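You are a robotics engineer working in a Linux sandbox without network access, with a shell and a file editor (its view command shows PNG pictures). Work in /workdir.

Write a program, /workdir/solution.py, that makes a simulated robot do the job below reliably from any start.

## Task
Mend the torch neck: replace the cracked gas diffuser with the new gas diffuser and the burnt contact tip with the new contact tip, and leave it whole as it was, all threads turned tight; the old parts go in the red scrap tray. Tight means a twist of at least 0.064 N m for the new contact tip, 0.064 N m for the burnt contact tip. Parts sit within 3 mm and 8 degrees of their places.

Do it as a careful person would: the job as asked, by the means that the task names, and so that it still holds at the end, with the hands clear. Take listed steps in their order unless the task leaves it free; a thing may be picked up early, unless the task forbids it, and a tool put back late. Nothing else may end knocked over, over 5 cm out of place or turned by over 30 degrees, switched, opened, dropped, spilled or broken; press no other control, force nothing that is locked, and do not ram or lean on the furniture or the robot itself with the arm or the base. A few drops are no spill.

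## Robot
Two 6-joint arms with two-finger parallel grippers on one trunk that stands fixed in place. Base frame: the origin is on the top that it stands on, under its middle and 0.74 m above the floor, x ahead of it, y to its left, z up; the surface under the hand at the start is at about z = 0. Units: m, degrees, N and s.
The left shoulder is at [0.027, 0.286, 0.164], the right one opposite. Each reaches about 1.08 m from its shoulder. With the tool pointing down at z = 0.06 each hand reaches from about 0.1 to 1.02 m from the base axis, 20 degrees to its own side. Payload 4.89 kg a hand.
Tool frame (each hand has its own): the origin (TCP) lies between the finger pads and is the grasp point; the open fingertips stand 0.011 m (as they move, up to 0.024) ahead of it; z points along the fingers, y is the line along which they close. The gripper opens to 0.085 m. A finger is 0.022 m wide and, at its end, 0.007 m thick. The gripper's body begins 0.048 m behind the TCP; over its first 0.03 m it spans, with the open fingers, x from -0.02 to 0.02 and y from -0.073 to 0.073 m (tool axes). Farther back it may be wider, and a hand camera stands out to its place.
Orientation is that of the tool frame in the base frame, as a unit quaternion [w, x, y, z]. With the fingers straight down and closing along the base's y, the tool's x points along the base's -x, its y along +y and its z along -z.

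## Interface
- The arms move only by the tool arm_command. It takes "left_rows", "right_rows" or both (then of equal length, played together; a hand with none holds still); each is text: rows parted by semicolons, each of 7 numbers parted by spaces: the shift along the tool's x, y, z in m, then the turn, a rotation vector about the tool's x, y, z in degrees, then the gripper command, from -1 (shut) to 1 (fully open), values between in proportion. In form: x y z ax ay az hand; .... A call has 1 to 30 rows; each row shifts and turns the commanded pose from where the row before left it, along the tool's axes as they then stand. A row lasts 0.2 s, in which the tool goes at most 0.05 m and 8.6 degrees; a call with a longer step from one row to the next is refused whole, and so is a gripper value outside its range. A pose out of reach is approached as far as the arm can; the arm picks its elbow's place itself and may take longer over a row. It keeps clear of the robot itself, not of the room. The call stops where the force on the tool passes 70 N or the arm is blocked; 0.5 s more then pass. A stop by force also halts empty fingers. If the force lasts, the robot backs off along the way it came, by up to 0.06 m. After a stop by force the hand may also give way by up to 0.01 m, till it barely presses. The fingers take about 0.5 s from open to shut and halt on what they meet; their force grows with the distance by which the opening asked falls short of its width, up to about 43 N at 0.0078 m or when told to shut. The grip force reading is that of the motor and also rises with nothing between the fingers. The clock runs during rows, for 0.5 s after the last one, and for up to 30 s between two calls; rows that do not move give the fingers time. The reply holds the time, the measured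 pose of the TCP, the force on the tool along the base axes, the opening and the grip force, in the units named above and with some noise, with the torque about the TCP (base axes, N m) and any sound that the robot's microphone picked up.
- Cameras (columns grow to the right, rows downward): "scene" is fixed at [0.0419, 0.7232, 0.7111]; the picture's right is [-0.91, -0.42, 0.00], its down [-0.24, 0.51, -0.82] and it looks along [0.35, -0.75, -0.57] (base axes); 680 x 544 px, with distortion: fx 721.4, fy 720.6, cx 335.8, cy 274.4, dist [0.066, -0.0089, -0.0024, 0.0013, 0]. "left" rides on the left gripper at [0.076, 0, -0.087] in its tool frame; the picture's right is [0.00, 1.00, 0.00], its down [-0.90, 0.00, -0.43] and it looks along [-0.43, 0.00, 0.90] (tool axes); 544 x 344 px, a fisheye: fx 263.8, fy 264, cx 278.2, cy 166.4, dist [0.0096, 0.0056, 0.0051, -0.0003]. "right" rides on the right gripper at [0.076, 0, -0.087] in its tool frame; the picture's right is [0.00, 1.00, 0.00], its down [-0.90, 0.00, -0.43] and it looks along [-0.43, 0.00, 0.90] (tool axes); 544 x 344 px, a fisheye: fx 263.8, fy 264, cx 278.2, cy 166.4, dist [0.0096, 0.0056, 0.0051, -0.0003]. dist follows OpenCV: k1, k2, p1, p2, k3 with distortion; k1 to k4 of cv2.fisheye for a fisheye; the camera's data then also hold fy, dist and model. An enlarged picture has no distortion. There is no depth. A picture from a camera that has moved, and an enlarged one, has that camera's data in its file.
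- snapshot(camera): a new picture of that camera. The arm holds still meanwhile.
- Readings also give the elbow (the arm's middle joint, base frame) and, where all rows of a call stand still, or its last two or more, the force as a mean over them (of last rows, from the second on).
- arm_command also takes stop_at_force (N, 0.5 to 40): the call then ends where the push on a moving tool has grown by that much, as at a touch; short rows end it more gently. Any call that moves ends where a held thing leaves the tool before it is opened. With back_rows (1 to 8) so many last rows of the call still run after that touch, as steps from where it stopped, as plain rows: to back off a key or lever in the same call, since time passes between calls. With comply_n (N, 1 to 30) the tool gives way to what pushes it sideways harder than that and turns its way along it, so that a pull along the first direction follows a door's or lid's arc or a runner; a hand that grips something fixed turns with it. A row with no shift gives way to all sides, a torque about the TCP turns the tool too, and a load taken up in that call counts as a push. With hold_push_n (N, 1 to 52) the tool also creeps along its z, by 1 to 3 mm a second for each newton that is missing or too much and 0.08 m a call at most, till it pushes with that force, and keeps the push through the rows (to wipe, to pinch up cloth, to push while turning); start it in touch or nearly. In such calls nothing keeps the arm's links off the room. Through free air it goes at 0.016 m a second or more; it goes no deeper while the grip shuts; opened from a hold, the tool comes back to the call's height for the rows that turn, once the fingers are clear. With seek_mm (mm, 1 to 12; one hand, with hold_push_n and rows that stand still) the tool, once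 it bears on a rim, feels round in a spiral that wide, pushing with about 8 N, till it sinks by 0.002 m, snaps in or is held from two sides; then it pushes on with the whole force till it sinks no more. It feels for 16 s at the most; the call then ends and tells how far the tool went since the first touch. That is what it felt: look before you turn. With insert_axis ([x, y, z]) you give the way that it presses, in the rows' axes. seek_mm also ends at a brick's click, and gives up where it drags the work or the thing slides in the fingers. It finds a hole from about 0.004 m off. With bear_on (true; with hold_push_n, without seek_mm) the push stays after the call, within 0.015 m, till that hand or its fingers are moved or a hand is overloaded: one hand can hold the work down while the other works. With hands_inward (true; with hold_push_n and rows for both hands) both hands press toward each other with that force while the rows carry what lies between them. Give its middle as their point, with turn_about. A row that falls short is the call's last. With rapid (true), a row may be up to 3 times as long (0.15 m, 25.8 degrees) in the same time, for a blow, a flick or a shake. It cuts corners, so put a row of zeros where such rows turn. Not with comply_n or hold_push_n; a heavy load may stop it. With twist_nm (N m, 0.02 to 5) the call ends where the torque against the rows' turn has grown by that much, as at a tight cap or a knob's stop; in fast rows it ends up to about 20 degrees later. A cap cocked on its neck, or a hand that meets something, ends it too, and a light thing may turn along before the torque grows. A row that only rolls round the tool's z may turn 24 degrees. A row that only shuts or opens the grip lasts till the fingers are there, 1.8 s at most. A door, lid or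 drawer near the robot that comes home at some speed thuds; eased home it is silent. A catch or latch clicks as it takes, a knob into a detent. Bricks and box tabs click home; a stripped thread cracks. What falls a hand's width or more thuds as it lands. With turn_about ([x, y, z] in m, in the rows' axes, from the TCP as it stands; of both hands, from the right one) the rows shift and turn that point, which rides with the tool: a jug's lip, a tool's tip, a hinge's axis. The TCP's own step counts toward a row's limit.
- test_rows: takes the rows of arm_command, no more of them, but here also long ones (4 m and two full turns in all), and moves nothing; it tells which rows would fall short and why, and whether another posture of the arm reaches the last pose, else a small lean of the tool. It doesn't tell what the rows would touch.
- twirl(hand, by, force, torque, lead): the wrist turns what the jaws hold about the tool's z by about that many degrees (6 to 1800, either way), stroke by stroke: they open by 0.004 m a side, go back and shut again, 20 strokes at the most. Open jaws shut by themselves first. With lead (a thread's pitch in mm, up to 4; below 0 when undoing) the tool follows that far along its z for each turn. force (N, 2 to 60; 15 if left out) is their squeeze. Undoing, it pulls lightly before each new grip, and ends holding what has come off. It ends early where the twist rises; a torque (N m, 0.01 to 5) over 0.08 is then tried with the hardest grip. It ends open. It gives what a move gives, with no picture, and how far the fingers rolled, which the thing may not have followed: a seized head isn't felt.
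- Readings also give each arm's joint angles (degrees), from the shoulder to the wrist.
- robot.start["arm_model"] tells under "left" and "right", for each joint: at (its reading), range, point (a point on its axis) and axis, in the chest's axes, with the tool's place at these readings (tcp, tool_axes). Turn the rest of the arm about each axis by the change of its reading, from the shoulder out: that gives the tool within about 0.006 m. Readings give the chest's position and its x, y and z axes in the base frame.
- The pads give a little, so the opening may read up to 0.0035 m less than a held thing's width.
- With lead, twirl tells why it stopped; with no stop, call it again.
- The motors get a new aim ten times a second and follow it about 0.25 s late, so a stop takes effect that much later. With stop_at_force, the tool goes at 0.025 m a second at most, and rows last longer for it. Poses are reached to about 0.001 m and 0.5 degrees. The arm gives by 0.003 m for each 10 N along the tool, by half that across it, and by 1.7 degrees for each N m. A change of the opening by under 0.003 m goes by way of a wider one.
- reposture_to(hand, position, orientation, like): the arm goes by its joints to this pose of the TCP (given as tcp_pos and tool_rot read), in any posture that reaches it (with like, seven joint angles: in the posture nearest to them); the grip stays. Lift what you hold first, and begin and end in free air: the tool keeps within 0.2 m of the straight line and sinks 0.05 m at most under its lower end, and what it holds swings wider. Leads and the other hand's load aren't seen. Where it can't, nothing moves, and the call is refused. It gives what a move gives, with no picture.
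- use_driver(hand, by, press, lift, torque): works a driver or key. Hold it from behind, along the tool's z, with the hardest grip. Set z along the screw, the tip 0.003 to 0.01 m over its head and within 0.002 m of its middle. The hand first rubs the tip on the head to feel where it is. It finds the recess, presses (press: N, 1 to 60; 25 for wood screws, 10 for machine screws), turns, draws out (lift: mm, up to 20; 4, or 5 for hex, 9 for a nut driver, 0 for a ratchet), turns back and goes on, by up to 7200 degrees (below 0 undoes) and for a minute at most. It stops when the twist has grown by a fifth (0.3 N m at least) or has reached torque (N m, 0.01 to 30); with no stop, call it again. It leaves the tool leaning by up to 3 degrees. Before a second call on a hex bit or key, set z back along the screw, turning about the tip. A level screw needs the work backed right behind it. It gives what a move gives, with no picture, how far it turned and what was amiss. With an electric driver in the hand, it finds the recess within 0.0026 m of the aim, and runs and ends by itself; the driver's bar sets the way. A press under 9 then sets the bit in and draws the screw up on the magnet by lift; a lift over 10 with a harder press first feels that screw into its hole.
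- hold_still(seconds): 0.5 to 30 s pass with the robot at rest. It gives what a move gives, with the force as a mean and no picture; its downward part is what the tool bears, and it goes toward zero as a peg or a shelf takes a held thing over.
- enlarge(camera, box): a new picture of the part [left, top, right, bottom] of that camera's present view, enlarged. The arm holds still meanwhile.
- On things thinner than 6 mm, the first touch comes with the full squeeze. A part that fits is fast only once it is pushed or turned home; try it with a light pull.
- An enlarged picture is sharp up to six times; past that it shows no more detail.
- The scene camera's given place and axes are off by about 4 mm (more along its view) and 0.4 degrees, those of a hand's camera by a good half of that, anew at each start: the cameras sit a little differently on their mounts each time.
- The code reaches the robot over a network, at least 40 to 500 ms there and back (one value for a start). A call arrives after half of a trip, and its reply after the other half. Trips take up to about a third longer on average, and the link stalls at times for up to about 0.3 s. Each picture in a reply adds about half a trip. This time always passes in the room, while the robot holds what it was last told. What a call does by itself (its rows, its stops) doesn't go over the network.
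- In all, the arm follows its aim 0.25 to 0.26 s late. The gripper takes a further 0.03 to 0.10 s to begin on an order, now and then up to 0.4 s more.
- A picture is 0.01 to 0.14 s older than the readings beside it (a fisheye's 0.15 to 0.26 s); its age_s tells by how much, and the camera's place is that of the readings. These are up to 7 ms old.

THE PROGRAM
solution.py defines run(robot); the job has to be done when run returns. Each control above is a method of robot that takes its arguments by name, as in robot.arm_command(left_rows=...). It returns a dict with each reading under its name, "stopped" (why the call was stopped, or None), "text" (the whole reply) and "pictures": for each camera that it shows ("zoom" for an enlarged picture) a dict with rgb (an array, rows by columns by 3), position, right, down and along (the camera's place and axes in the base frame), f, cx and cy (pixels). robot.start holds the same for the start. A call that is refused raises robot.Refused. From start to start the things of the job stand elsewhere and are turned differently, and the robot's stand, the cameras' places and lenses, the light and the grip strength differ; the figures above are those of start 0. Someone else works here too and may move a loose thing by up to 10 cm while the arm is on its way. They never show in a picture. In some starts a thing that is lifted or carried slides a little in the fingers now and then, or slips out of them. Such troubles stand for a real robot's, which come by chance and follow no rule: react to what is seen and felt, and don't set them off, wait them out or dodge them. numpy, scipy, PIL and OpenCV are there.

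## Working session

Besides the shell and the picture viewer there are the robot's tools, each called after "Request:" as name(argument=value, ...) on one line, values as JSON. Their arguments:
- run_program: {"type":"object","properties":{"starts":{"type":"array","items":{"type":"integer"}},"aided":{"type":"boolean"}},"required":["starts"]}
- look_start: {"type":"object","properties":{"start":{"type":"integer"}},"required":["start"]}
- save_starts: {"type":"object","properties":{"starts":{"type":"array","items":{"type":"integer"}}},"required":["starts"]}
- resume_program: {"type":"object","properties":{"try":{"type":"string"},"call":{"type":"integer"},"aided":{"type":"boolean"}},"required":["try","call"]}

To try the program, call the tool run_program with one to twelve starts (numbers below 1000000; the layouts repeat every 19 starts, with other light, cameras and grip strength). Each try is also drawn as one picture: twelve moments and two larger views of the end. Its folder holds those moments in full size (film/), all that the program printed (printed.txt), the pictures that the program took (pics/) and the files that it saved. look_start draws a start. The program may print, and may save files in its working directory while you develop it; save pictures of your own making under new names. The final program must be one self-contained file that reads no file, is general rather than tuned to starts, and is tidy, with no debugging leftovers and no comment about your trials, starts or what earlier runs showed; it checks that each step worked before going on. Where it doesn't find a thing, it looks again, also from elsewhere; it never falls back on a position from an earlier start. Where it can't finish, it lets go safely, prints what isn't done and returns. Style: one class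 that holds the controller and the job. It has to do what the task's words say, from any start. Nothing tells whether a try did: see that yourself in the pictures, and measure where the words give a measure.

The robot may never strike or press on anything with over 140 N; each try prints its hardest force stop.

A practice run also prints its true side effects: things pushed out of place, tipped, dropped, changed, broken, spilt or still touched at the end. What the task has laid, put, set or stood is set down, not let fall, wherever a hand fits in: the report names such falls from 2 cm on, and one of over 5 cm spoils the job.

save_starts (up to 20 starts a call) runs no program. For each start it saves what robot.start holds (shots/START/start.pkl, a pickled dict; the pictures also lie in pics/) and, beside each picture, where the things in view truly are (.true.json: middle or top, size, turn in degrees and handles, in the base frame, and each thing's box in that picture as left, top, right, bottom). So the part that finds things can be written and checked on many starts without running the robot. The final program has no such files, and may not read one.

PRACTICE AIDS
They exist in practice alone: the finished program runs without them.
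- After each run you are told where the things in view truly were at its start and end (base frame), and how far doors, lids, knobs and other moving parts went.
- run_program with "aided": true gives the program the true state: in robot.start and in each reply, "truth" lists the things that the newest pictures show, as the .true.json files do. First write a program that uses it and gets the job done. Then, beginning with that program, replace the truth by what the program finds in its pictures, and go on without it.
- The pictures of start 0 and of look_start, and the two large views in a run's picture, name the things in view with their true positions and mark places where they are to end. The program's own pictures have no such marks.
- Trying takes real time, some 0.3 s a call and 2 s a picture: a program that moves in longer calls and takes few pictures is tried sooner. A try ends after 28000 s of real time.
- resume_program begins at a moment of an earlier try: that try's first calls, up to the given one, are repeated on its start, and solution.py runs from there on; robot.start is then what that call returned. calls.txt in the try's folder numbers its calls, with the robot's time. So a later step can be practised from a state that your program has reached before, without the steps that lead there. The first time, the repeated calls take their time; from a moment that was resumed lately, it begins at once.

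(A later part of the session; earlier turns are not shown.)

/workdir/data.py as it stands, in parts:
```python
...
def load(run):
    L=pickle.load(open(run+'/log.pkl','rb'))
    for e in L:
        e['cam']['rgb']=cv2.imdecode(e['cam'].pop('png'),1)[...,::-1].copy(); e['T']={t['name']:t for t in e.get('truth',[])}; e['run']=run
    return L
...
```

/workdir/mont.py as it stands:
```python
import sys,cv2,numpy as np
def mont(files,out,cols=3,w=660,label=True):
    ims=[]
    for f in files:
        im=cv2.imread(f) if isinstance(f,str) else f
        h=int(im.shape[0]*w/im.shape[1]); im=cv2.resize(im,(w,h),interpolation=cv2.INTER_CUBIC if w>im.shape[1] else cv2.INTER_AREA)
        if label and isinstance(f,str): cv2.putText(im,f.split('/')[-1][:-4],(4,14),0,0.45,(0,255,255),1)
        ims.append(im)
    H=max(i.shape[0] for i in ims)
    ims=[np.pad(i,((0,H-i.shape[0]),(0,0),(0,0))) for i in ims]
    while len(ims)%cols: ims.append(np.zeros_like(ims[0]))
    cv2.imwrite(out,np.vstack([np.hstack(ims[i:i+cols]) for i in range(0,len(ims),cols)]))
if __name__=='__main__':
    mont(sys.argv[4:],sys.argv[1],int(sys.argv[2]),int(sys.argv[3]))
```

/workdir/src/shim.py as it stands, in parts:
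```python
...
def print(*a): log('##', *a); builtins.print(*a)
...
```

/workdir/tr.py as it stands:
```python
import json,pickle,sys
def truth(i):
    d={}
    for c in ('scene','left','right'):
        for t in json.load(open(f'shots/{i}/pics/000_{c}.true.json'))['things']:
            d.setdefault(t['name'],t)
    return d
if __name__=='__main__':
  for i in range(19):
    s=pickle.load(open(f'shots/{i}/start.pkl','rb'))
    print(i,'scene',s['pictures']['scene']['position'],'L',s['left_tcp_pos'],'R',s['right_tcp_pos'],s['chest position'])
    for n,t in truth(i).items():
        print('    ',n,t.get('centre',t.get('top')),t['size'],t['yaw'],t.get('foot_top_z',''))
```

```bash
cd /workdir && cat runs/023_start190/out.txt | cut -c1-190
```

```text
1 1 park_left_arm [499.5 -255.1 426.4] h-0 l0 F [0.0 -0.1 -0.3] Tz -0.01 w 85.4     
2 8 park_left_arm [499.5 -255.2 426.4] h0 l0 F [0.6 0.0 0.2] Tz -0.02 w 85.4     
4 10 survey/approach/move [299.7 -149.8 421.2] h0 l12 F [-0.8 0.3 0.8] Tz 0.01 w 85.4     
8 14 survey/approach/move [329.7 -140.3 420.0] h90 l12 F [0.7 -0.3 0.9] Tz 0.00 w 85.4     
12 19 survey/approach/move [299.7 150.4 419.2] h-0 l12 F [0.0 -1.7 0.7] Tz -0.02 w 85.4     
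16 23 survey/approach/move [329.7 199.5 418.9] h90 l12 F [-0.5 -0.9 -0.5] Tz 0.00 w 85.4     
   SCAN (0.95, 0.1, -0.6) [177.0 -143.0] 116 0.51
   SCAN (-0.6, 0.6, -0.4) [279.0 235.0] 0 0.62
   SCAN (-0.02, 0.04, 0.45) [492.0 88.0] -16 0.61
   SCAN (-0.4, 0.2, -0.35) [276.0 10.0] 0 0.66
20 29 overlook/approach/move [275.1 40.4 330.1] h90 l0 F [-1.1 1.4 0.1] Tz -0.01 w 85.4     
   MATCH 4 gas nozzle OK sup [0.59 0.11] [278.6 50.2 151.4] tilt 0.0 tone [0.34 -0.19 -0.64] err [3.6 0.2 -0.6] tilt 0 0.3s
24 33 calibrate/approach/move [277.6 50.1 235.5] h140 l0 F [-0.5 -0.8 0.8] Tz 0.00 w 85.4     
   MATCH 5 gas nozzle OK sup [0.50 0.50 0.20] [276.3 52.1 148.9] tilt 0.0 tone [0.39 -0.24 -0.73] err [1.3 2.1 -3.1] tilt 0 0.3s
28 39 calibrate/approach/move [295.1 70.0 254.7] h50 l22 F [0.2 -0.8 0.1] Tz 0.00 w 85.4     
   MATCH 6 gas nozzle OK sup [0.71 0.71 0.42] [277.3 49.0 148.7] tilt 0.0 tone [0.37 -0.22 -0.19] err [2.3 -1.0 -3.3] tilt 0 0.2s
32 42 calibrate/approach/move [258.3 25.9 242.1] h50 l30 F [0.5 0.3 0.3] Tz -0.01 w 85.4     
   MATCH 7 gas nozzle OK sup [0.53 0.53 0.54] [278.7 50.7 150.2] tilt 0.0 tone [0.44 -0.29 -0.55] err [3.7 0.7 -1.8] tilt 0 0.4s
36 48 calibrate/approach/move [278.8 49.5 234.6] h-40 l0 F [0.0 0.2 0.2] Tz 0.03 w 85.4     
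   MATCH 8 gas nozzle OK sup [0.63 0.63 0.16] [275.4 48.1 149.4] tilt 0.0 tone [0.36 -0.22 -0.61] err [0.4 -1.9 -2.6] tilt 0 0.3s
   CALIB [275.8 50.1 113.4] [0.9 -0.1 -2.9] [-0.08 0.29 -0.05] sup 0.57
40 52 overlook/approach/move [214.2 -29.3 241.4] h-30 l0 F [0.8 0.5 0.1] Tz 0.02 w 85.4     
   MATCH 9 new contact tip OK sup [0.57 0.57 0.56 0.36] [192.9 -13.3 18.8] tilt 0.0 tone [0.37 -0.24 -0.45] err [0.9 0.7 -0.2] tilt 0 0.6s
44 56 overlook/approach/move [391.4 109.1 241.0] h-30 l0 F [-0.2 0.4 -0.5] Tz 0.03 w 85.4     
   MATCH 10 new gas diffuser OK sup [0.76 0.22 0.22 0.24] [373.0 123.2 11.4] tilt 0.0 tone [-0.03 0.04 0.19] err [1.0 0.2 0.4] tilt 0 0.3s
47 59 take/take_off/set_fingers [391.1 108.8 241.2] h-30 l0 F [-1.0 -0.5 -0.7] Tz -0.01 w 38.9     
49 60 take_off/approach/move [274.1 48.1 228.8] h-30 l0 F [-0.4 0.0 0.3] Tz 0.02 w 38.9     
50 64 take_off/reach_round/press [276.0 50.2 166.3] h-30 l0 F [1.0 0.3 0.5] Tz 0.02 w 38.9     
51 64 reach_round/settle/move [275.1 50.1 165.5] h-30 l0 F [0.4 0.1 0.0] Tz 0.01 w 38.9     
52 65 take_off/grip/set_fingers [275.1 49.8 165.8] h-30 l0 F [-0.2 -1.6 1.1] Tz 0.01 w 25.0     
53 70 take/take_off/press [275.2 49.3 254.2] h-30 l0 F [1.1 -1.0 -0.8] Tz 0.00 w 25.0 foot 88.4  pop  
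   MATCH 11 gas nozzle OK sup [0.74 0.44 0.20 0.33] [275.6 49.7 240.3] tilt 0.2 tone [0.43 -0.28 -0.87] err [0.6 -0.3 0.3] tilt 0 0.5s
   HOLD gas nozzle True [-0.4 -0.0 13.9] -> [-0.2 0.5 13.9] skew 0.1
57 74 set_down/approach/move [274.6 49.9 280.7] h-30 l0 F [0.2 0.2 -1.5] Tz -0.02 w 25.0 foot 114.9    
58 76 set_down/approach/move [341.5 -141.4 280.8] h-30 l0 F [-0.5 0.0 -1.8] Tz 0.04 w 25.0 foot 115.0    
59 77 set_down/approach/move [337.9 -141.1 79.5] h-30 l0 F [-0.2 0.2 -0.9] Tz 0.03 w 25.0 foot -86.3    
60 81 put_aside/set_down/press [338.8 -140.8 52.7] h-30 l0 F [-0.6 0.5 0.3] Tz 0.00 w 25.0 foot -113.1 STOP16   
61 82 set_down/let_go/set_fingers [338.8 -140.8 52.7] h-30 l0 F [0.6 -0.2 0.4] Tz 0.03 w 37.3     
62 84 set_down/let_go/move [338.3 -140.2 115.9] h-30 l0 F [-0.5 1.3 0.8] Tz 0.02 w 37.3     
63 85 take/take_off/set_fingers [338.4 -140.1 116.1] h-30 l0 F [0.2 -0.2 -1.2] Tz 0.01 w 26.9     
65 87 take_off/approach/move [338.5 -140.7 281.4] h-30 l0 F [-0.3 -0.5 -0.4] Tz 0.01 w 26.9     
66 88 take_off/approach/move [276.4 48.8 279.8] h-60 l0 F [-0.6 0.0 -0.2] Tz 0.00 w 26.9     
67 89 take_off/approach/move [277.2 49.8 222.7] h-60 l0 F [-0.8 0.7 0.2] Tz -0.02 w 26.9     
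68 92 take_off/reach_round/press [276.8 50.4 184.5] h-60 l0 F [1.2 0.3 -0.5] Tz -0.03 w 26.9     
69 93 reach_round/settle/move [275.9 50.0 184.5] h-60 l0 F [-0.5 0.0 0.7] Tz -0.01 w 26.9     
70 156 take/take_off/twirl [274.8 49.8 187.2] h200 l0 F [-0.5 -0.1 0.4] Tz 0.01 w 22.0    -980.0 
71 198 take/take_off/twirl [274.5 49.4 193.9] h200 l0 F [-0.2 -0.7 -0.5] Tz 0.00 w 14.4  it has come off its thread and is still held  -540.0 
72 199 take_off/grip/set_fingers [274.5 49.4 193.8] h200 l0 F [0.1 0.1 0.0] Tz 0.02 w 14.4     
73 200 take/take_off/press [274.6 50.2 202.8] h200 l0 F [-0.4 0.1 -0.7] Tz -0.01 w 14.4 foot 56.7    
75 204 overlook/approach/move [178.0 -120.0 242.1] h90 l0 F [0.4 -0.3 -1.3] Tz 0.00 w 14.4 foot 96.0    
   SCAN (0.95, 0.1, -0.6) [177.0 -140.0] 116 0.79
79 208 set_down/approach/move [168.0 -118.6 74.4] h120 l0 F [-0.2 -0.1 -0.5] Tz -0.01 w 14.4 foot -71.7    
80 214 scrap/set_down/press [166.9 -119.7 36.5] h120 l0 F [0.1 0.5 0.2] Tz 0.02 w 14.4 foot -109.6 STOP22   
81 215 set_down/let_go/set_fingers [167.4 -119.6 36.4] h120 l0 F [-0.1 -0.9 0.6] Tz 0.04 w 24.9     
82 216 set_down/let_go/move [167.2 -119.7 77.7] h120 l0 F [-0.1 0.1 -0.4] Tz 0.00 w 25.2     
84 218 overlook/approach/move [179.0 -117.5 244.2] h90 l0 F [0.7 -0.6 0.1] Tz 0.02 w 24.6     
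   SCAN (0.95, 0.1, -0.6) [177.0 -140.0] 116 0.73
87 220 take/take_off/set_fingers [179.1 -117.5 244.0] h90 l0 F [0.6 0.5 0.0] Tz 0.03 w 32.8     
89 222 take_off/approach/move [275.7 52.0 195.6] h90 l0 F [-0.4 -0.4 -0.2] Tz -0.02 w 33.3     
90 224 take_off/reach_round/press [276.8 50.3 164.4] h90 l0 F [0.1 -0.1 0.1] Tz 0.05 w 32.7     
91 225 reach_round/settle/move [275.8 49.9 164.4] h90 l0 F [0.4 0.1 -0.1] Tz -0.01 w 32.7     
92 226 take_off/grip/set_fingers [275.5 50.0 164.4] h90 l0 F [-1.4 0.6 0.5] Tz 0.03 w 18.4     
93 229 take/take_off/press [275.7 50.2 198.6] h90 l0 F [0.1 0.9 0.0] Tz 0.01 w 18.4 foot 56.2    
95 231 overlook/approach/move [179.6 -118.6 242.6] h90 l0 F [-0.1 0.2 -0.5] Tz -0.01 w 18.4 foot 100.2    
   SCAN (0.95, 0.1, -0.6) [177.0 -140.0] 116 0.80
99 236 set_down/approach/move [188.1 -159.9 71.8] h120 l1 F [-0.5 -0.2 0.1] Tz 0.01 w 18.4 foot -70.6    
100 241 scrap/set_down/press [186.9 -159.7 33.7] h120 l1 F [-0.3 -0.4 0.7] Tz -0.01 w 18.4 foot -108.7 STOP21   
101 242 set_down/let_go/set_fingers [186.8 -159.7 33.6] h120 l1 F [0.8 0.2 0.1] Tz 0.01 w 31.2     
102 243 set_down/let_go/move [186.5 -160.0 63.8] h120 l1 F [0.0 -0.1 0.4] Tz 0.00 w 31.2     
104 245 overlook/approach/move [178.3 -118.0 242.3] h90 l0 F [-1.3 0.1 0.6] Tz -0.01 w 31.2     
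   SCAN (0.95, 0.1, -0.6) [177.0 -140.0] 116 0.79
107 248 take/pick_up/set_fingers [178.5 -117.5 242.3] h90 l0 F [-0.1 -0.3 -0.9] Tz 0.02 w 32.5     
109 251 pick_up/approach/move [373.4 123.5 201.2] h96 l0 F [-0.7 0.3 0.0] Tz -0.04 w 32.5     
110 253 pick_up/approach/move [369.9 122.7 59.3] h96 l0 F [-0.3 0.5 0.6] Tz 0.01 w 32.5     
   MATCH 16 new gas diffuser OK sup [0.75 0.24 0.28 0.25] [372.7 123.2 11.4] tilt 0.0 tone [-0.02 0.01 -0.20] err [0.7 0.2 0.4] tilt 0 0.3s
113 256 pick_up/reach_round/press [372.8 123.8 29.7] h96 l0 F [-0.1 0.6 0.1] Tz -0.01 w 32.5     
114 258 pick_up/grip/set_fingers [372.8 123.8 29.8] h96 l0 F [0.4 0.7 0.3] Tz 0.00 w 18.4     
115 259 take/pick_up/move [372.9 123.9 62.1] h96 l0 F [-0.2 0.1 0.3] Tz 0.00 w 18.4 foot -80.7    
117 261 bring_over_torch/approach/move [372.1 121.6 198.9] h96 l0 F [-0.3 0.0 -0.9] Tz 0.00 w 18.4 foot 56.1    
118 263 bring_over_torch/approach/move [275.7 50.4 206.3] h50 l0 F [-0.1 0.9 -0.3] Tz 0.00 w 18.4 foot 63.5    
   MATCH 17 new gas diffuser OK sup [0.59 0.59 0.39 0.65] [275.9 49.6 188.8] tilt 0.3 tone [-0.02 0.04 -0.38] err [-0.1 -0.4 0.8] tilt 1 0.3s
   HOLD new gas diffuser True [0.7 -0.0 18.4] -> [-0.0 -0.8 18.4] skew 0.3
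121 266 lower_onto_torch/settle/move [275.5 51.0 192.4] h50 l0 F [-0.5 0.3 -0.6] Tz 0.02 w 18.4 foot 49.6    
122 268 fit_diffuser/lower_onto_torch/press [275.7 51.2 186.8] h50 l0 F [0.2 -0.8 0.2] Tz 0.01 w 18.4 foot 44.0 STOP4   
123 274 fit_diffuser/lower_onto_torch [275.4 49.8 164.6] h50 l1 F [0.1 0.8 0.7] Tz -0.02 w 18.4 foot 21.8 stopped in row 1 (right hand): it sank and bears again, or is held from two sides; t
124 275 fit_diffuser/let_go/set_fingers [275.4 49.8 164.6] h50 l1 F [-1.1 -0.9 1.0] Tz -0.01 w 31.3     
125 276 fit_diffuser/let_go/move [275.1 50.0 195.2] h50 l1 F [0.4 0.0 0.3] Tz -0.03 w 31.3     
127 278 sight_on_torch/approach/move [263.8 29.5 198.8] h60 l25 F [-0.9 0.0 -1.1] Tz 0.02 w 31.3     
   MATCH 18 new gas diffuser OK sup [0.60 0.58] [275.8 50.2 146.3] tilt 0.0 tone [-0.02 0.04 0.26] err [0.8 0.2 0.3] tilt 0 0.1s
130 280 take/pick_up/set_fingers [263.9 29.4 198.6] h60 l25 F [-0.1 -0.5 0.4] Tz -0.01 w 27.4     
132 284 pick_up/approach/move [192.3 -13.7 74.1] h-4 l0 F [0.2 0.6 -0.7] Tz -0.03 w 27.4     
   MATCH 19 new contact tip OK sup [0.65 0.65 0.65 0.65] [193.1 -13.6 18.7] tilt 0.0 tone [0.45 -0.32 -0.58] err [1.1 0.4 -0.3] tilt 0 0.6s
135 288 pick_up/reach_round/press [192.9 -12.4 32.8] h-4 l0 F [0.4 0.3 0.5] Tz -0.05 w 27.4     
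136 289 reach_round/settle/move [193.3 -13.3 33.6] h-4 l0 F [-0.1 -0.6 0.3] Tz -0.01 w 27.4     
137 290 pick_up/grip/set_fingers [193.2 -13.3 33.5] h-4 l0 F [0.0 -0.6 0.1] Tz -0.01 w 12.8     
138 292 take/pick_up/move [192.0 -14.1 65.6] h-4 l0 F [0.5 -0.2 -0.2] Tz 0.00 w 12.8 foot -81.0    
140 294 bring_over_torch/approach/move [193.3 -14.3 200.1] h-4 l0 F [-0.4 -0.4 -0.2] Tz 0.06 w 12.8 foot 53.5    
141 300 bring_over_torch/approach/move [276.3 49.8 211.0] h210 l0 F [-0.6 0.0 -0.1] Tz -0.02 w 12.8 foot 64.4    
   MATCH 20 new contact tip OK sup [0.73 0.72 0.72 0.17] [277.4 49.7 195.5] tilt 0.1 tone [0.50 -0.40 -1.28] err [0.4 -0.3 -0.5] tilt 0 0.4s
   HOLD new contact tip True [0.0 0.0 14.8] -> [1.4 0.7 14.8] skew 0.2
144 303 lower_onto_torch/settle/move [274.3 49.8 195.6] h210 l0 F [0.7 -0.5 -0.4] Tz 0.01 w 12.8 foot 49.0    
145 305 fit_tip/lower_onto_torch/press [274.1 49.4 189.2] h210 l0 F [-0.8 -0.9 0.5] Tz 0.00 w 12.8 foot 42.6 STOP4   
146 311 fit_tip/start_thread [276.3 49.5 188.6] h-29 l1 F [-6.9 -1.7 2.1] Tz 0.02 w 12.4 foot 42.0    
147 314 fit_tip/start_thread [274.8 49.0 188.2] h-110 l0 F [-3.2 -1.7 3.0] Tz -0.01 w 12.4 foot 41.6    
148 316 fit_tip/start_thread/press [274.8 49.0 188.2] h-110 l0 F [-0.8 0.3 -0.1] Tz 0.01 w 12.4 foot 41.6 STOP5   
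149 317 fit_tip/let_go/set_fingers [275.4 49.4 188.2] h-110 l0 F [-1.0 -0.6 -0.5] Tz 0.03 w 25.1     
150 318 fit_tip/let_go/move [275.3 48.4 227.4] h-110 l0 F [0.1 1.3 -0.9] Tz -0.01 w 25.1     
152 319 fit_tip/approach/move [276.4 49.6 228.6] h-109 l0 F [-0.3 0.6 0.0] Tz -0.02 w 25.1     
153 322 fit_tip/reach_round/press [277.4 50.3 187.1] h-109 l0 F [0.5 0.8 -0.2] Tz 0.00 w 25.1     
154 322 reach_round/settle/move [276.4 50.1 187.1] h-109 l0 F [0.1 0.1 0.0] Tz -0.05 w 25.1     
155 323 reach_round/settle/move [276.3 50.1 188.3] h-109 l0 F [0.1 0.0 -0.2] Tz 0.00 w 25.1     
156 392 fit_tip/twirl [275.2 50.0 185.0] h-100 l1 F [-0.1 0.4 -0.1] Tz 0.00 w 19.0    1070.0 
157 412 fit_tip/twirl [275.3 49.9 184.5] h89 l0 F [0.4 0.4 0.8] Tz 0.00 w 19.4  the twist at the wrist rose to the torque asked for  41.0 
158 413 fit_tip/set_fingers [275.1 49.9 184.5] h89 l0 F [1.0 0.8 0.0] Tz 0.01 w 27.5     
159 415 fit_tip/move [275.7 49.3 228.7] h89 l0 F [0.2 -0.4 0.7] Tz 0.00 w 27.5     
161 417 sight_on_torch/approach/move [260.4 24.9 233.0] h60 l25 F [-0.4 -0.2 0.1] Tz -0.04 w 27.5     
   MATCH 21 new contact tip OK sup [0.55 0.55 0.46 0.55] [275.8 50.1 169.6] tilt 0.0 tone [0.47 -0.34 -0.64] err [0.8 0.1 0.6] tilt 0 0.3s
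164 420 take/pick_up/set_fingers [260.6 24.9 232.9] h60 l25 F [0.0 0.0 -0.1] Tz -0.02 w 39.6     
166 423 pick_up/approach/move [338.6 -140.3 116.9] h60 l0 F [-0.1 0.1 0.3] Tz 0.01 w 39.6     
   MATCH 22 gas nozzle OK sup [0.65 0.11 0.11 0.11] [339.4 -140.4 38.9] tilt 0.0 tone [0.40 -0.26 -0.72] err [0.4 0.6 -0.1] tilt 0 1.0s
169 428 pick_up/reach_round/press [338.5 -140.7 52.2] h60 l0 F [-0.9 0.3 0.7] Tz 0.01 w 39.6     
170 429 reach_round/settle/move [338.5 -140.7 52.3] h60 l0 F [-0.3 0.9 0.4] Tz -0.04 w 39.6     
171 430 reach_round/settle/move [339.1 -139.6 52.3] h60 l0 F [0.2 0.1 -0.3] Tz 0.02 w 39.6     
172 431 reach_round/settle/move [339.5 -140.4 52.1] h60 l0 F [-0.3 0.0 -0.5] Tz 0.01 w 39.6     
173 432 pick_up/grip/set_fingers [339.4 -140.3 52.0] h60 l0 F [0.6 1.2 0.3] Tz -0.03 w 24.8     
174 434 take/pick_up/move [339.5 -140.7 85.0] h60 l0 F [0.2 0.5 -1.4] Tz -0.01 w 24.8 foot -80.0    
176 436 bring_over_torch/approach/move [337.9 -140.9 279.8] h60 l0 F [0.8 0.5 -1.2] Tz 0.02 w 24.8 foot 114.8    
177 437 bring_over_torch/approach/move [275.5 49.4 280.0] h50 l0 F [-0.3 -0.4 -1.4] Tz 0.00 w 24.8 foot 115.0    
178 438 bring_over_torch/approach/move [275.6 49.6 259.2] h50 l0 F [0.2 -0.3 -1.3] Tz 0.00 w 24.8 foot 94.2    
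   MATCH 23 gas nozzle OK sup [0.64 0.37 0.20 0.17] [276.0 49.4 246.4] tilt 0.1 tone [0.45 -0.29 -0.71] err [1.0 0.4 0.4] tilt 0 0.5s
   HOLD gas nozzle True [0.1 0.0 13.1] -> [-0.5 -0.4 13.1] skew 0.1
181 442 lower_onto_torch/settle/move [275.0 51.3 245.6] h50 l0 F [-0.2 0.1 -0.7] Tz 0.03 w 24.8 foot 80.6    
182 443 lower_onto_torch/settle/move [276.4 50.5 245.2] h50 l0 F [-0.2 0.8 -1.4] Tz -0.01 w 24.8 foot 80.2    
183 444 lower_onto_torch/settle/move [275.3 50.5 244.9] h50 l0 F [0.2 -0.9 -2.3] Tz 0.01 w 24.8 foot 79.9    
184 449 fit_nozzle/lower_onto_torch/press [275.2 50.1 178.1] h50 l0 F [0.4 -0.6 -3.9] Tz 0.00 w 24.8 foot 13.1 STOP24   
185 452 fit_nozzle/press [275.5 50.3 162.2] h50 l1 F [-2.1 -1.8 22.2] Tz 0.00 w 24.8 foot -2.8  snap  
186 454 fit_nozzle/let_go/set_fingers [275.5 50.2 162.1] h50 l1 F [1.0 0.1 -0.1] Tz 0.01 w 37.1     
187 456 fit_nozzle/let_go/move [274.5 48.6 217.0] h50 l0 F [0.4 0.4 -0.2] Tz -0.01 w 37.1     
189 458 sight_on_torch/approach/move [254.7 14.9 244.8] h60 l25 F [-0.6 0.2 0.2] Tz 0.00 w 37.1     
   MATCH 24 gas nozzle OK sup [0.75 0.35] [275.8 50.1 151.6] tilt 0.0 tone [0.44 -0.30 -0.65] err [0.8 0.1 0.6] tilt 0 0.3s
193 461 withdraw/approach/move [253.6 13.6 341.1] h60 l25 F [0.3 0.9 -0.1] Tz 0.02 w 37.1     
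## The torch neck is mended.
## calls 193 pics 25 time 460.7 real 569
```

View /workdir/start0/pics/000_scene.png

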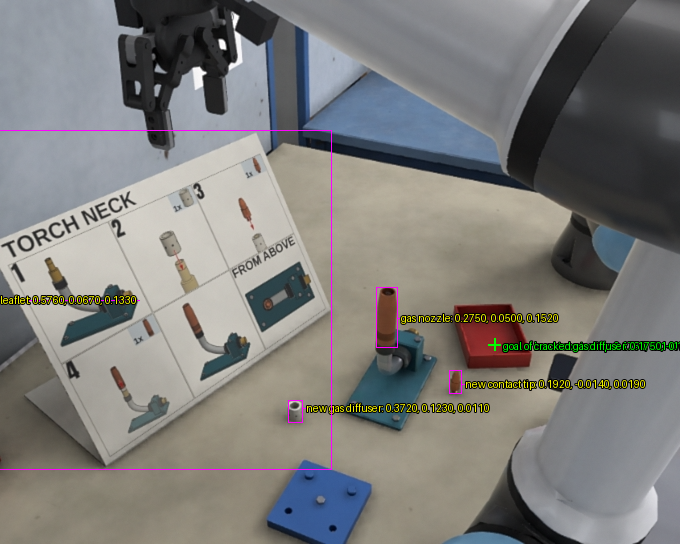

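```bash
cd /workdir && ls runs/023_start194 runs/023_start194/film; python3 tr.py | head -150 | cut -c1-140 | grep -v "leaflet\|^    *torch" | awk 'NR<=45'
```

```text
runs/023_start194:
calls.txt
film
film.png
log.pkl
out.txt
pics
printed.txt
solution.py

runs/023_start194/film:
00_0s.png
01_14s.png
02_27s.png
03_38s.png
04_49s.png
05_61s.png
06_81s.png
07_152s.png
08_204s.png
09_228s.png
10_258s.png
11_286s.png
0 scene [0.0419 0.7232 0.7111] L [0.4352, 0.1896, 0.4387] R [0.4437, -0.1681, 0.4543] [-0.0001, 0.0, 0.1639]
     new gas diffuser [0.372, 0.123, 0.011] [0.019, 0.019, 0.022] 70.0 [0.0, 0.022]
     new contact tip [0.192, -0.014, 0.019] [0.015, 0.013, 0.037] -63.0 [0.0, 0.037]
     gas nozzle [0.275, 0.05, 0.152] [0.025, 0.025, 0.077] -90.0 [0.113, 0.19]
     burnt contact tip [0.275, 0.05, 0.169] [0.015, 0.013, 0.037] -90.0 [0.151, 0.188]
     red scrap tray [0.175, -0.141, 0.004] [0.11, 0.08] -63.0 
1 scene [0.0482 0.689  0.677 ] L [0.3819, 0.0705, 0.4369] R [0.4379, -0.3509, 0.4246] [0.0001, 0.0, 0.164]
     new gas diffuser [0.347, 0.031, 0.011] [0.019, 0.019, 0.022] 159.0 [0.0, 0.022]
     new contact tip [0.104, 0.135, 0.019] [0.015, 0.013, 0.037] -149.0 [0.0, 0.037]
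     gas nozzle [0.275, -0.05, 0.152] [0.025, 0.025, 0.077] -90.0 [0.113, 0.19]
     burnt contact tip [0.275, -0.05, 0.169] [0.015, 0.013, 0.037] -90.0 [0.151, 0.188]
     red scrap tray [0.368, -0.273, 0.004] [0.11, 0.08] -79.0 
2 scene [-0.1075 -0.0108  0.8351] L [0.5169, 0.2181, 0.3641] R [0.4572, -0.1284, 0.3884] [-0.0002, 0.0002, 0.1642]
     new gas diffuser [0.208, 0.117, 0.011] [0.019, 0.019, 0.022] 135.0 [0.0, 0.022]
     new contact tip [0.094, 0.065, 0.019] [0.015, 0.013, 0.037] 76.0 [0.0, 0.037]
     gas nozzle [0.225, 0.05, 0.152] [0.025, 0.025, 0.077] -90.0 [0.113, 0.19]
     burnt contact tip [0.225, 0.05, 0.169] [0.015, 0.013, 0.037] -90.0 [0.151, 0.188]
     red scrap tray [0.095, -0.163, 0.004] [0.11, 0.08] -119.0 
3 scene [-0.1104  0.0305  1.0659] L [0.4722, 0.0499, 0.4219] R [0.4951, -0.462, 0.363] [-0.0001, 0.0, 0.164]
     new gas diffuser [0.15, -0.001, 0.011] [0.019, 0.019, 0.022] 121.0 [0.0, 0.022]
     new contact tip [0.222, 0.025, 0.019] [0.015, 0.013, 0.037] -84.0 [0.0, 0.037]
     gas nozzle [0.225, -0.05, 0.152] [0.025, 0.025, 0.077] -90.0 [0.113, 0.19]
     burnt contact tip [0.225, -0.05, 0.169] [0.015, 0.013, 0.037] -90.0 [0.151, 0.188]
     red scrap tray [0.257, -0.312, 0.004] [0.11, 0.08] -83.0 
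4 scene [0.0881 0.647  0.7566] L [0.4256, 0.2098, 0.4457] R [0.5215, -0.2072, 0.395] [0.0002, -0.0001, 0.164]
     new gas diffuser [0.25, 0.054, 0.019] [0.019, 0.019, 0.022] -6.0 [0.008, 0.03]
     new contact tip [0.197, 0.15, 0.019] [0.015, 0.013, 0.037] 133.0 [0.0, 0.037]
     gas nozzle [0.275, 0.05, 0.152] [0.025, 0.025, 0.077] -90.0 [0.113, 0.19]
     burnt contact tip [0.275, 0.05, 0.169] [0.015, 0.013, 0.037] -90.0 [0.151, 0.188]
     red scrap tray [0.162, -0.199, 0.004] [0.11, 0.08] -80.0 
5 scene [-0.0751 -0.0524  1.0717] L [0.4474, 0.1591, 0.4563] R [0.5833, -0.2867, 0.3641] [0.0, 0.0, 0.1641]
     new gas diffuser [0.153, 0.123, 0.011] [0.019, 0.019, 0.022] 33.0 [0.0, 0.022]
     new contact tip [0.117, 0.147, 0.019] [0.015, 0.013, 0.037] 88.0 [0.0, 0.037]
     gas nozzle [0.225, 0.0, 0.152] [0.025, 0.025, 0.077] -90.0 [0.113, 0.19]
     burnt contact tip [0.225, 0.0, 0.169] [0.015, 0.013, 0.037] -90.0 [0.151, 0.188]
     red scrap tray [0.158, -0.256, 0.004] [0.11, 0.08] -74.0 
6 scene [-0.074  -0.0267  1.0513] L [0.4499, 0.1516, 0.4453] R [0.5045, -0.2457, 0.4019] [-0.0001, 0.0001, 0.164]
     new gas diffuser [0.341, 0.187, 0.011] [0.019, 0.019, 0.022] -33.0 [0.0, 0.022]
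     new contact tip [0.127, -0.059, 0.019] [0.015, 0.013, 0.037] 65.0 [0.0, 0.037]
     gas nozzle [0.275, 0.0, 0.152] [0.025, 0.025, 0.077] -90.0 [0.113, 0.19]
     burnt contact tip [0.275, 0.0, 0.169] [0.015, 0.013, 0.037] -90.0 [0.151, 0.188]
     red scrap tray [0.236, -0.235, 0.004] [0.11, 0.08] -112.0 
7 scene [ 0.112  -0.8477  0.7165] L [0.3757, 0.0983, 0.4658] R [0.59, -0.3916, 0.3804] [-0.0002, 0.0001, 0.1641]
     new gas diffuser [0.204, 0.135, 0.011] [0.019, 0.019, 0.022] 137.0 [0.0, 0.022]
     new contact tip [0.346, -0.016, 0.019] [0.015, 0.013, 0.037] 102.0 [0.0, 0.037]
```

```bash
cd /workdir && python3 -c "
import cv2
from mont import mont
ims=[cv2.imread(p) for p in ['runs/023_start194/film/04_49s.png','runs/023_start194/film/11_286s.png','runs/023_start200/film/'+sorted(__import__('os').listdir('runs/023_start200/film'))[5],'shots/2/pics/000_scene.png']]
print([i.shape for i in ims])
mont(ims,'pics/a.png',2,700)"
```

```text
[(400, 640, 3), (400, 640, 3), (400, 640, 3), (544, 680, 3)]
```

View /workdir/pics/a.png

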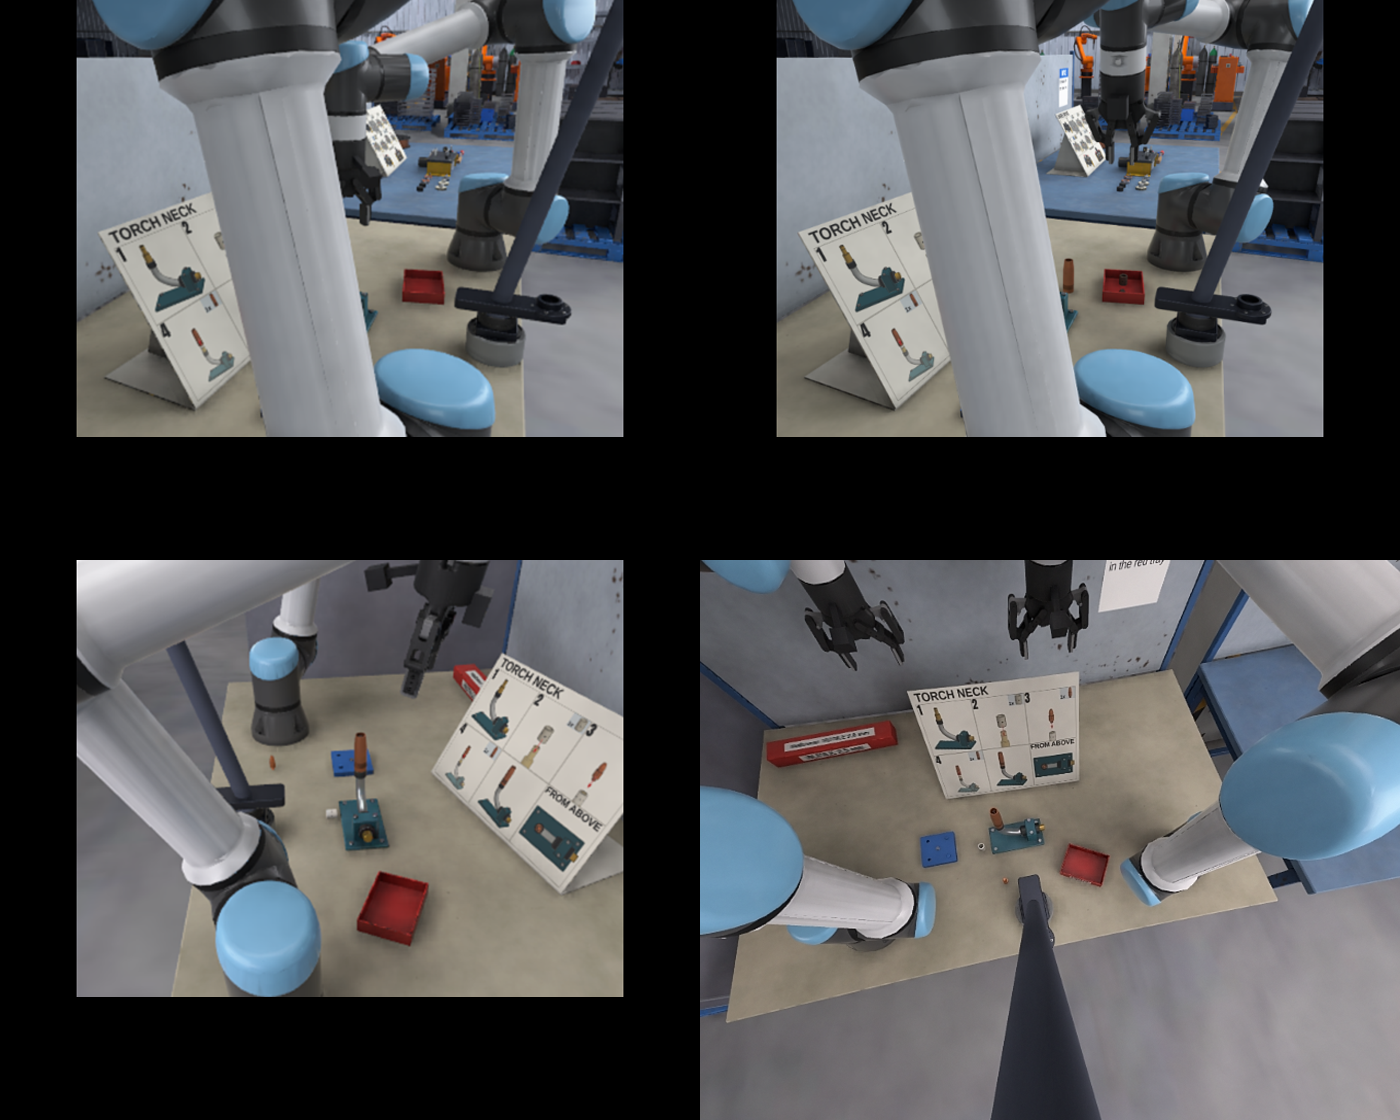

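```bash
cd /workdir && cat > mast.py <<'E'
import pickle,cv2,numpy as np
from mont import mont
from core import *
ims=[]
for i in (7,10,4,12,15,17):
    s=pickle.load(open(f'shots/{i}/start.pkl','rb')); p=s['pictures']['scene']
    im=p['rgb'][...,::-1].copy()
    R=np.column_stack([p['right'],p['down'],p['along']]); 
    def pr(P):
        l=(np.array(P,float)-p['position'])@R
        K=np.array([[p['f'],0,p['cx']],[0,p.get('fy',p['f']),p['cy']],[0,0,1]])
        return cv2.projectPoints(l.reshape(-1,3),np.zeros(3),np.zeros(3),K,np.array(p.get('dist',[0]*5),float))[0].reshape(-1,2)
    for z in np.arange(0,0.6,0.05):
        a=np.linspace(0,2*np.pi,30)
        q=pr(np.c_[0.025*np.cos(a),0.025*np.sin(a),z+0*a]); cv2.polylines(im,[q.astype(np.int32)],True,(0,255,0),1)
    q=pr([[0.07,-0.02,0.1],[0.07,0.02,0.1],[-0.07,0.02,0.1],[-0.07,-0.02,0.1]]); cv2.polylines(im,[q.astype(np.int32)],True,(0,255,255),1)
    print(i,p['position'])
    ims.append(im)
mont(ims,'pics/a.png',3,600)
E
python3 mast.py
```

```text
7 [ 0.112  -0.8477  0.7165]
10 [ 0.2573 -0.7033  0.8194]
4 [0.0881 0.647  0.7566]
12 [-0.0549  0.1384  1.0724]
15 [0.2147 1.1155 0.6128]
17 [-0.21   -0.3738  0.9122]
```

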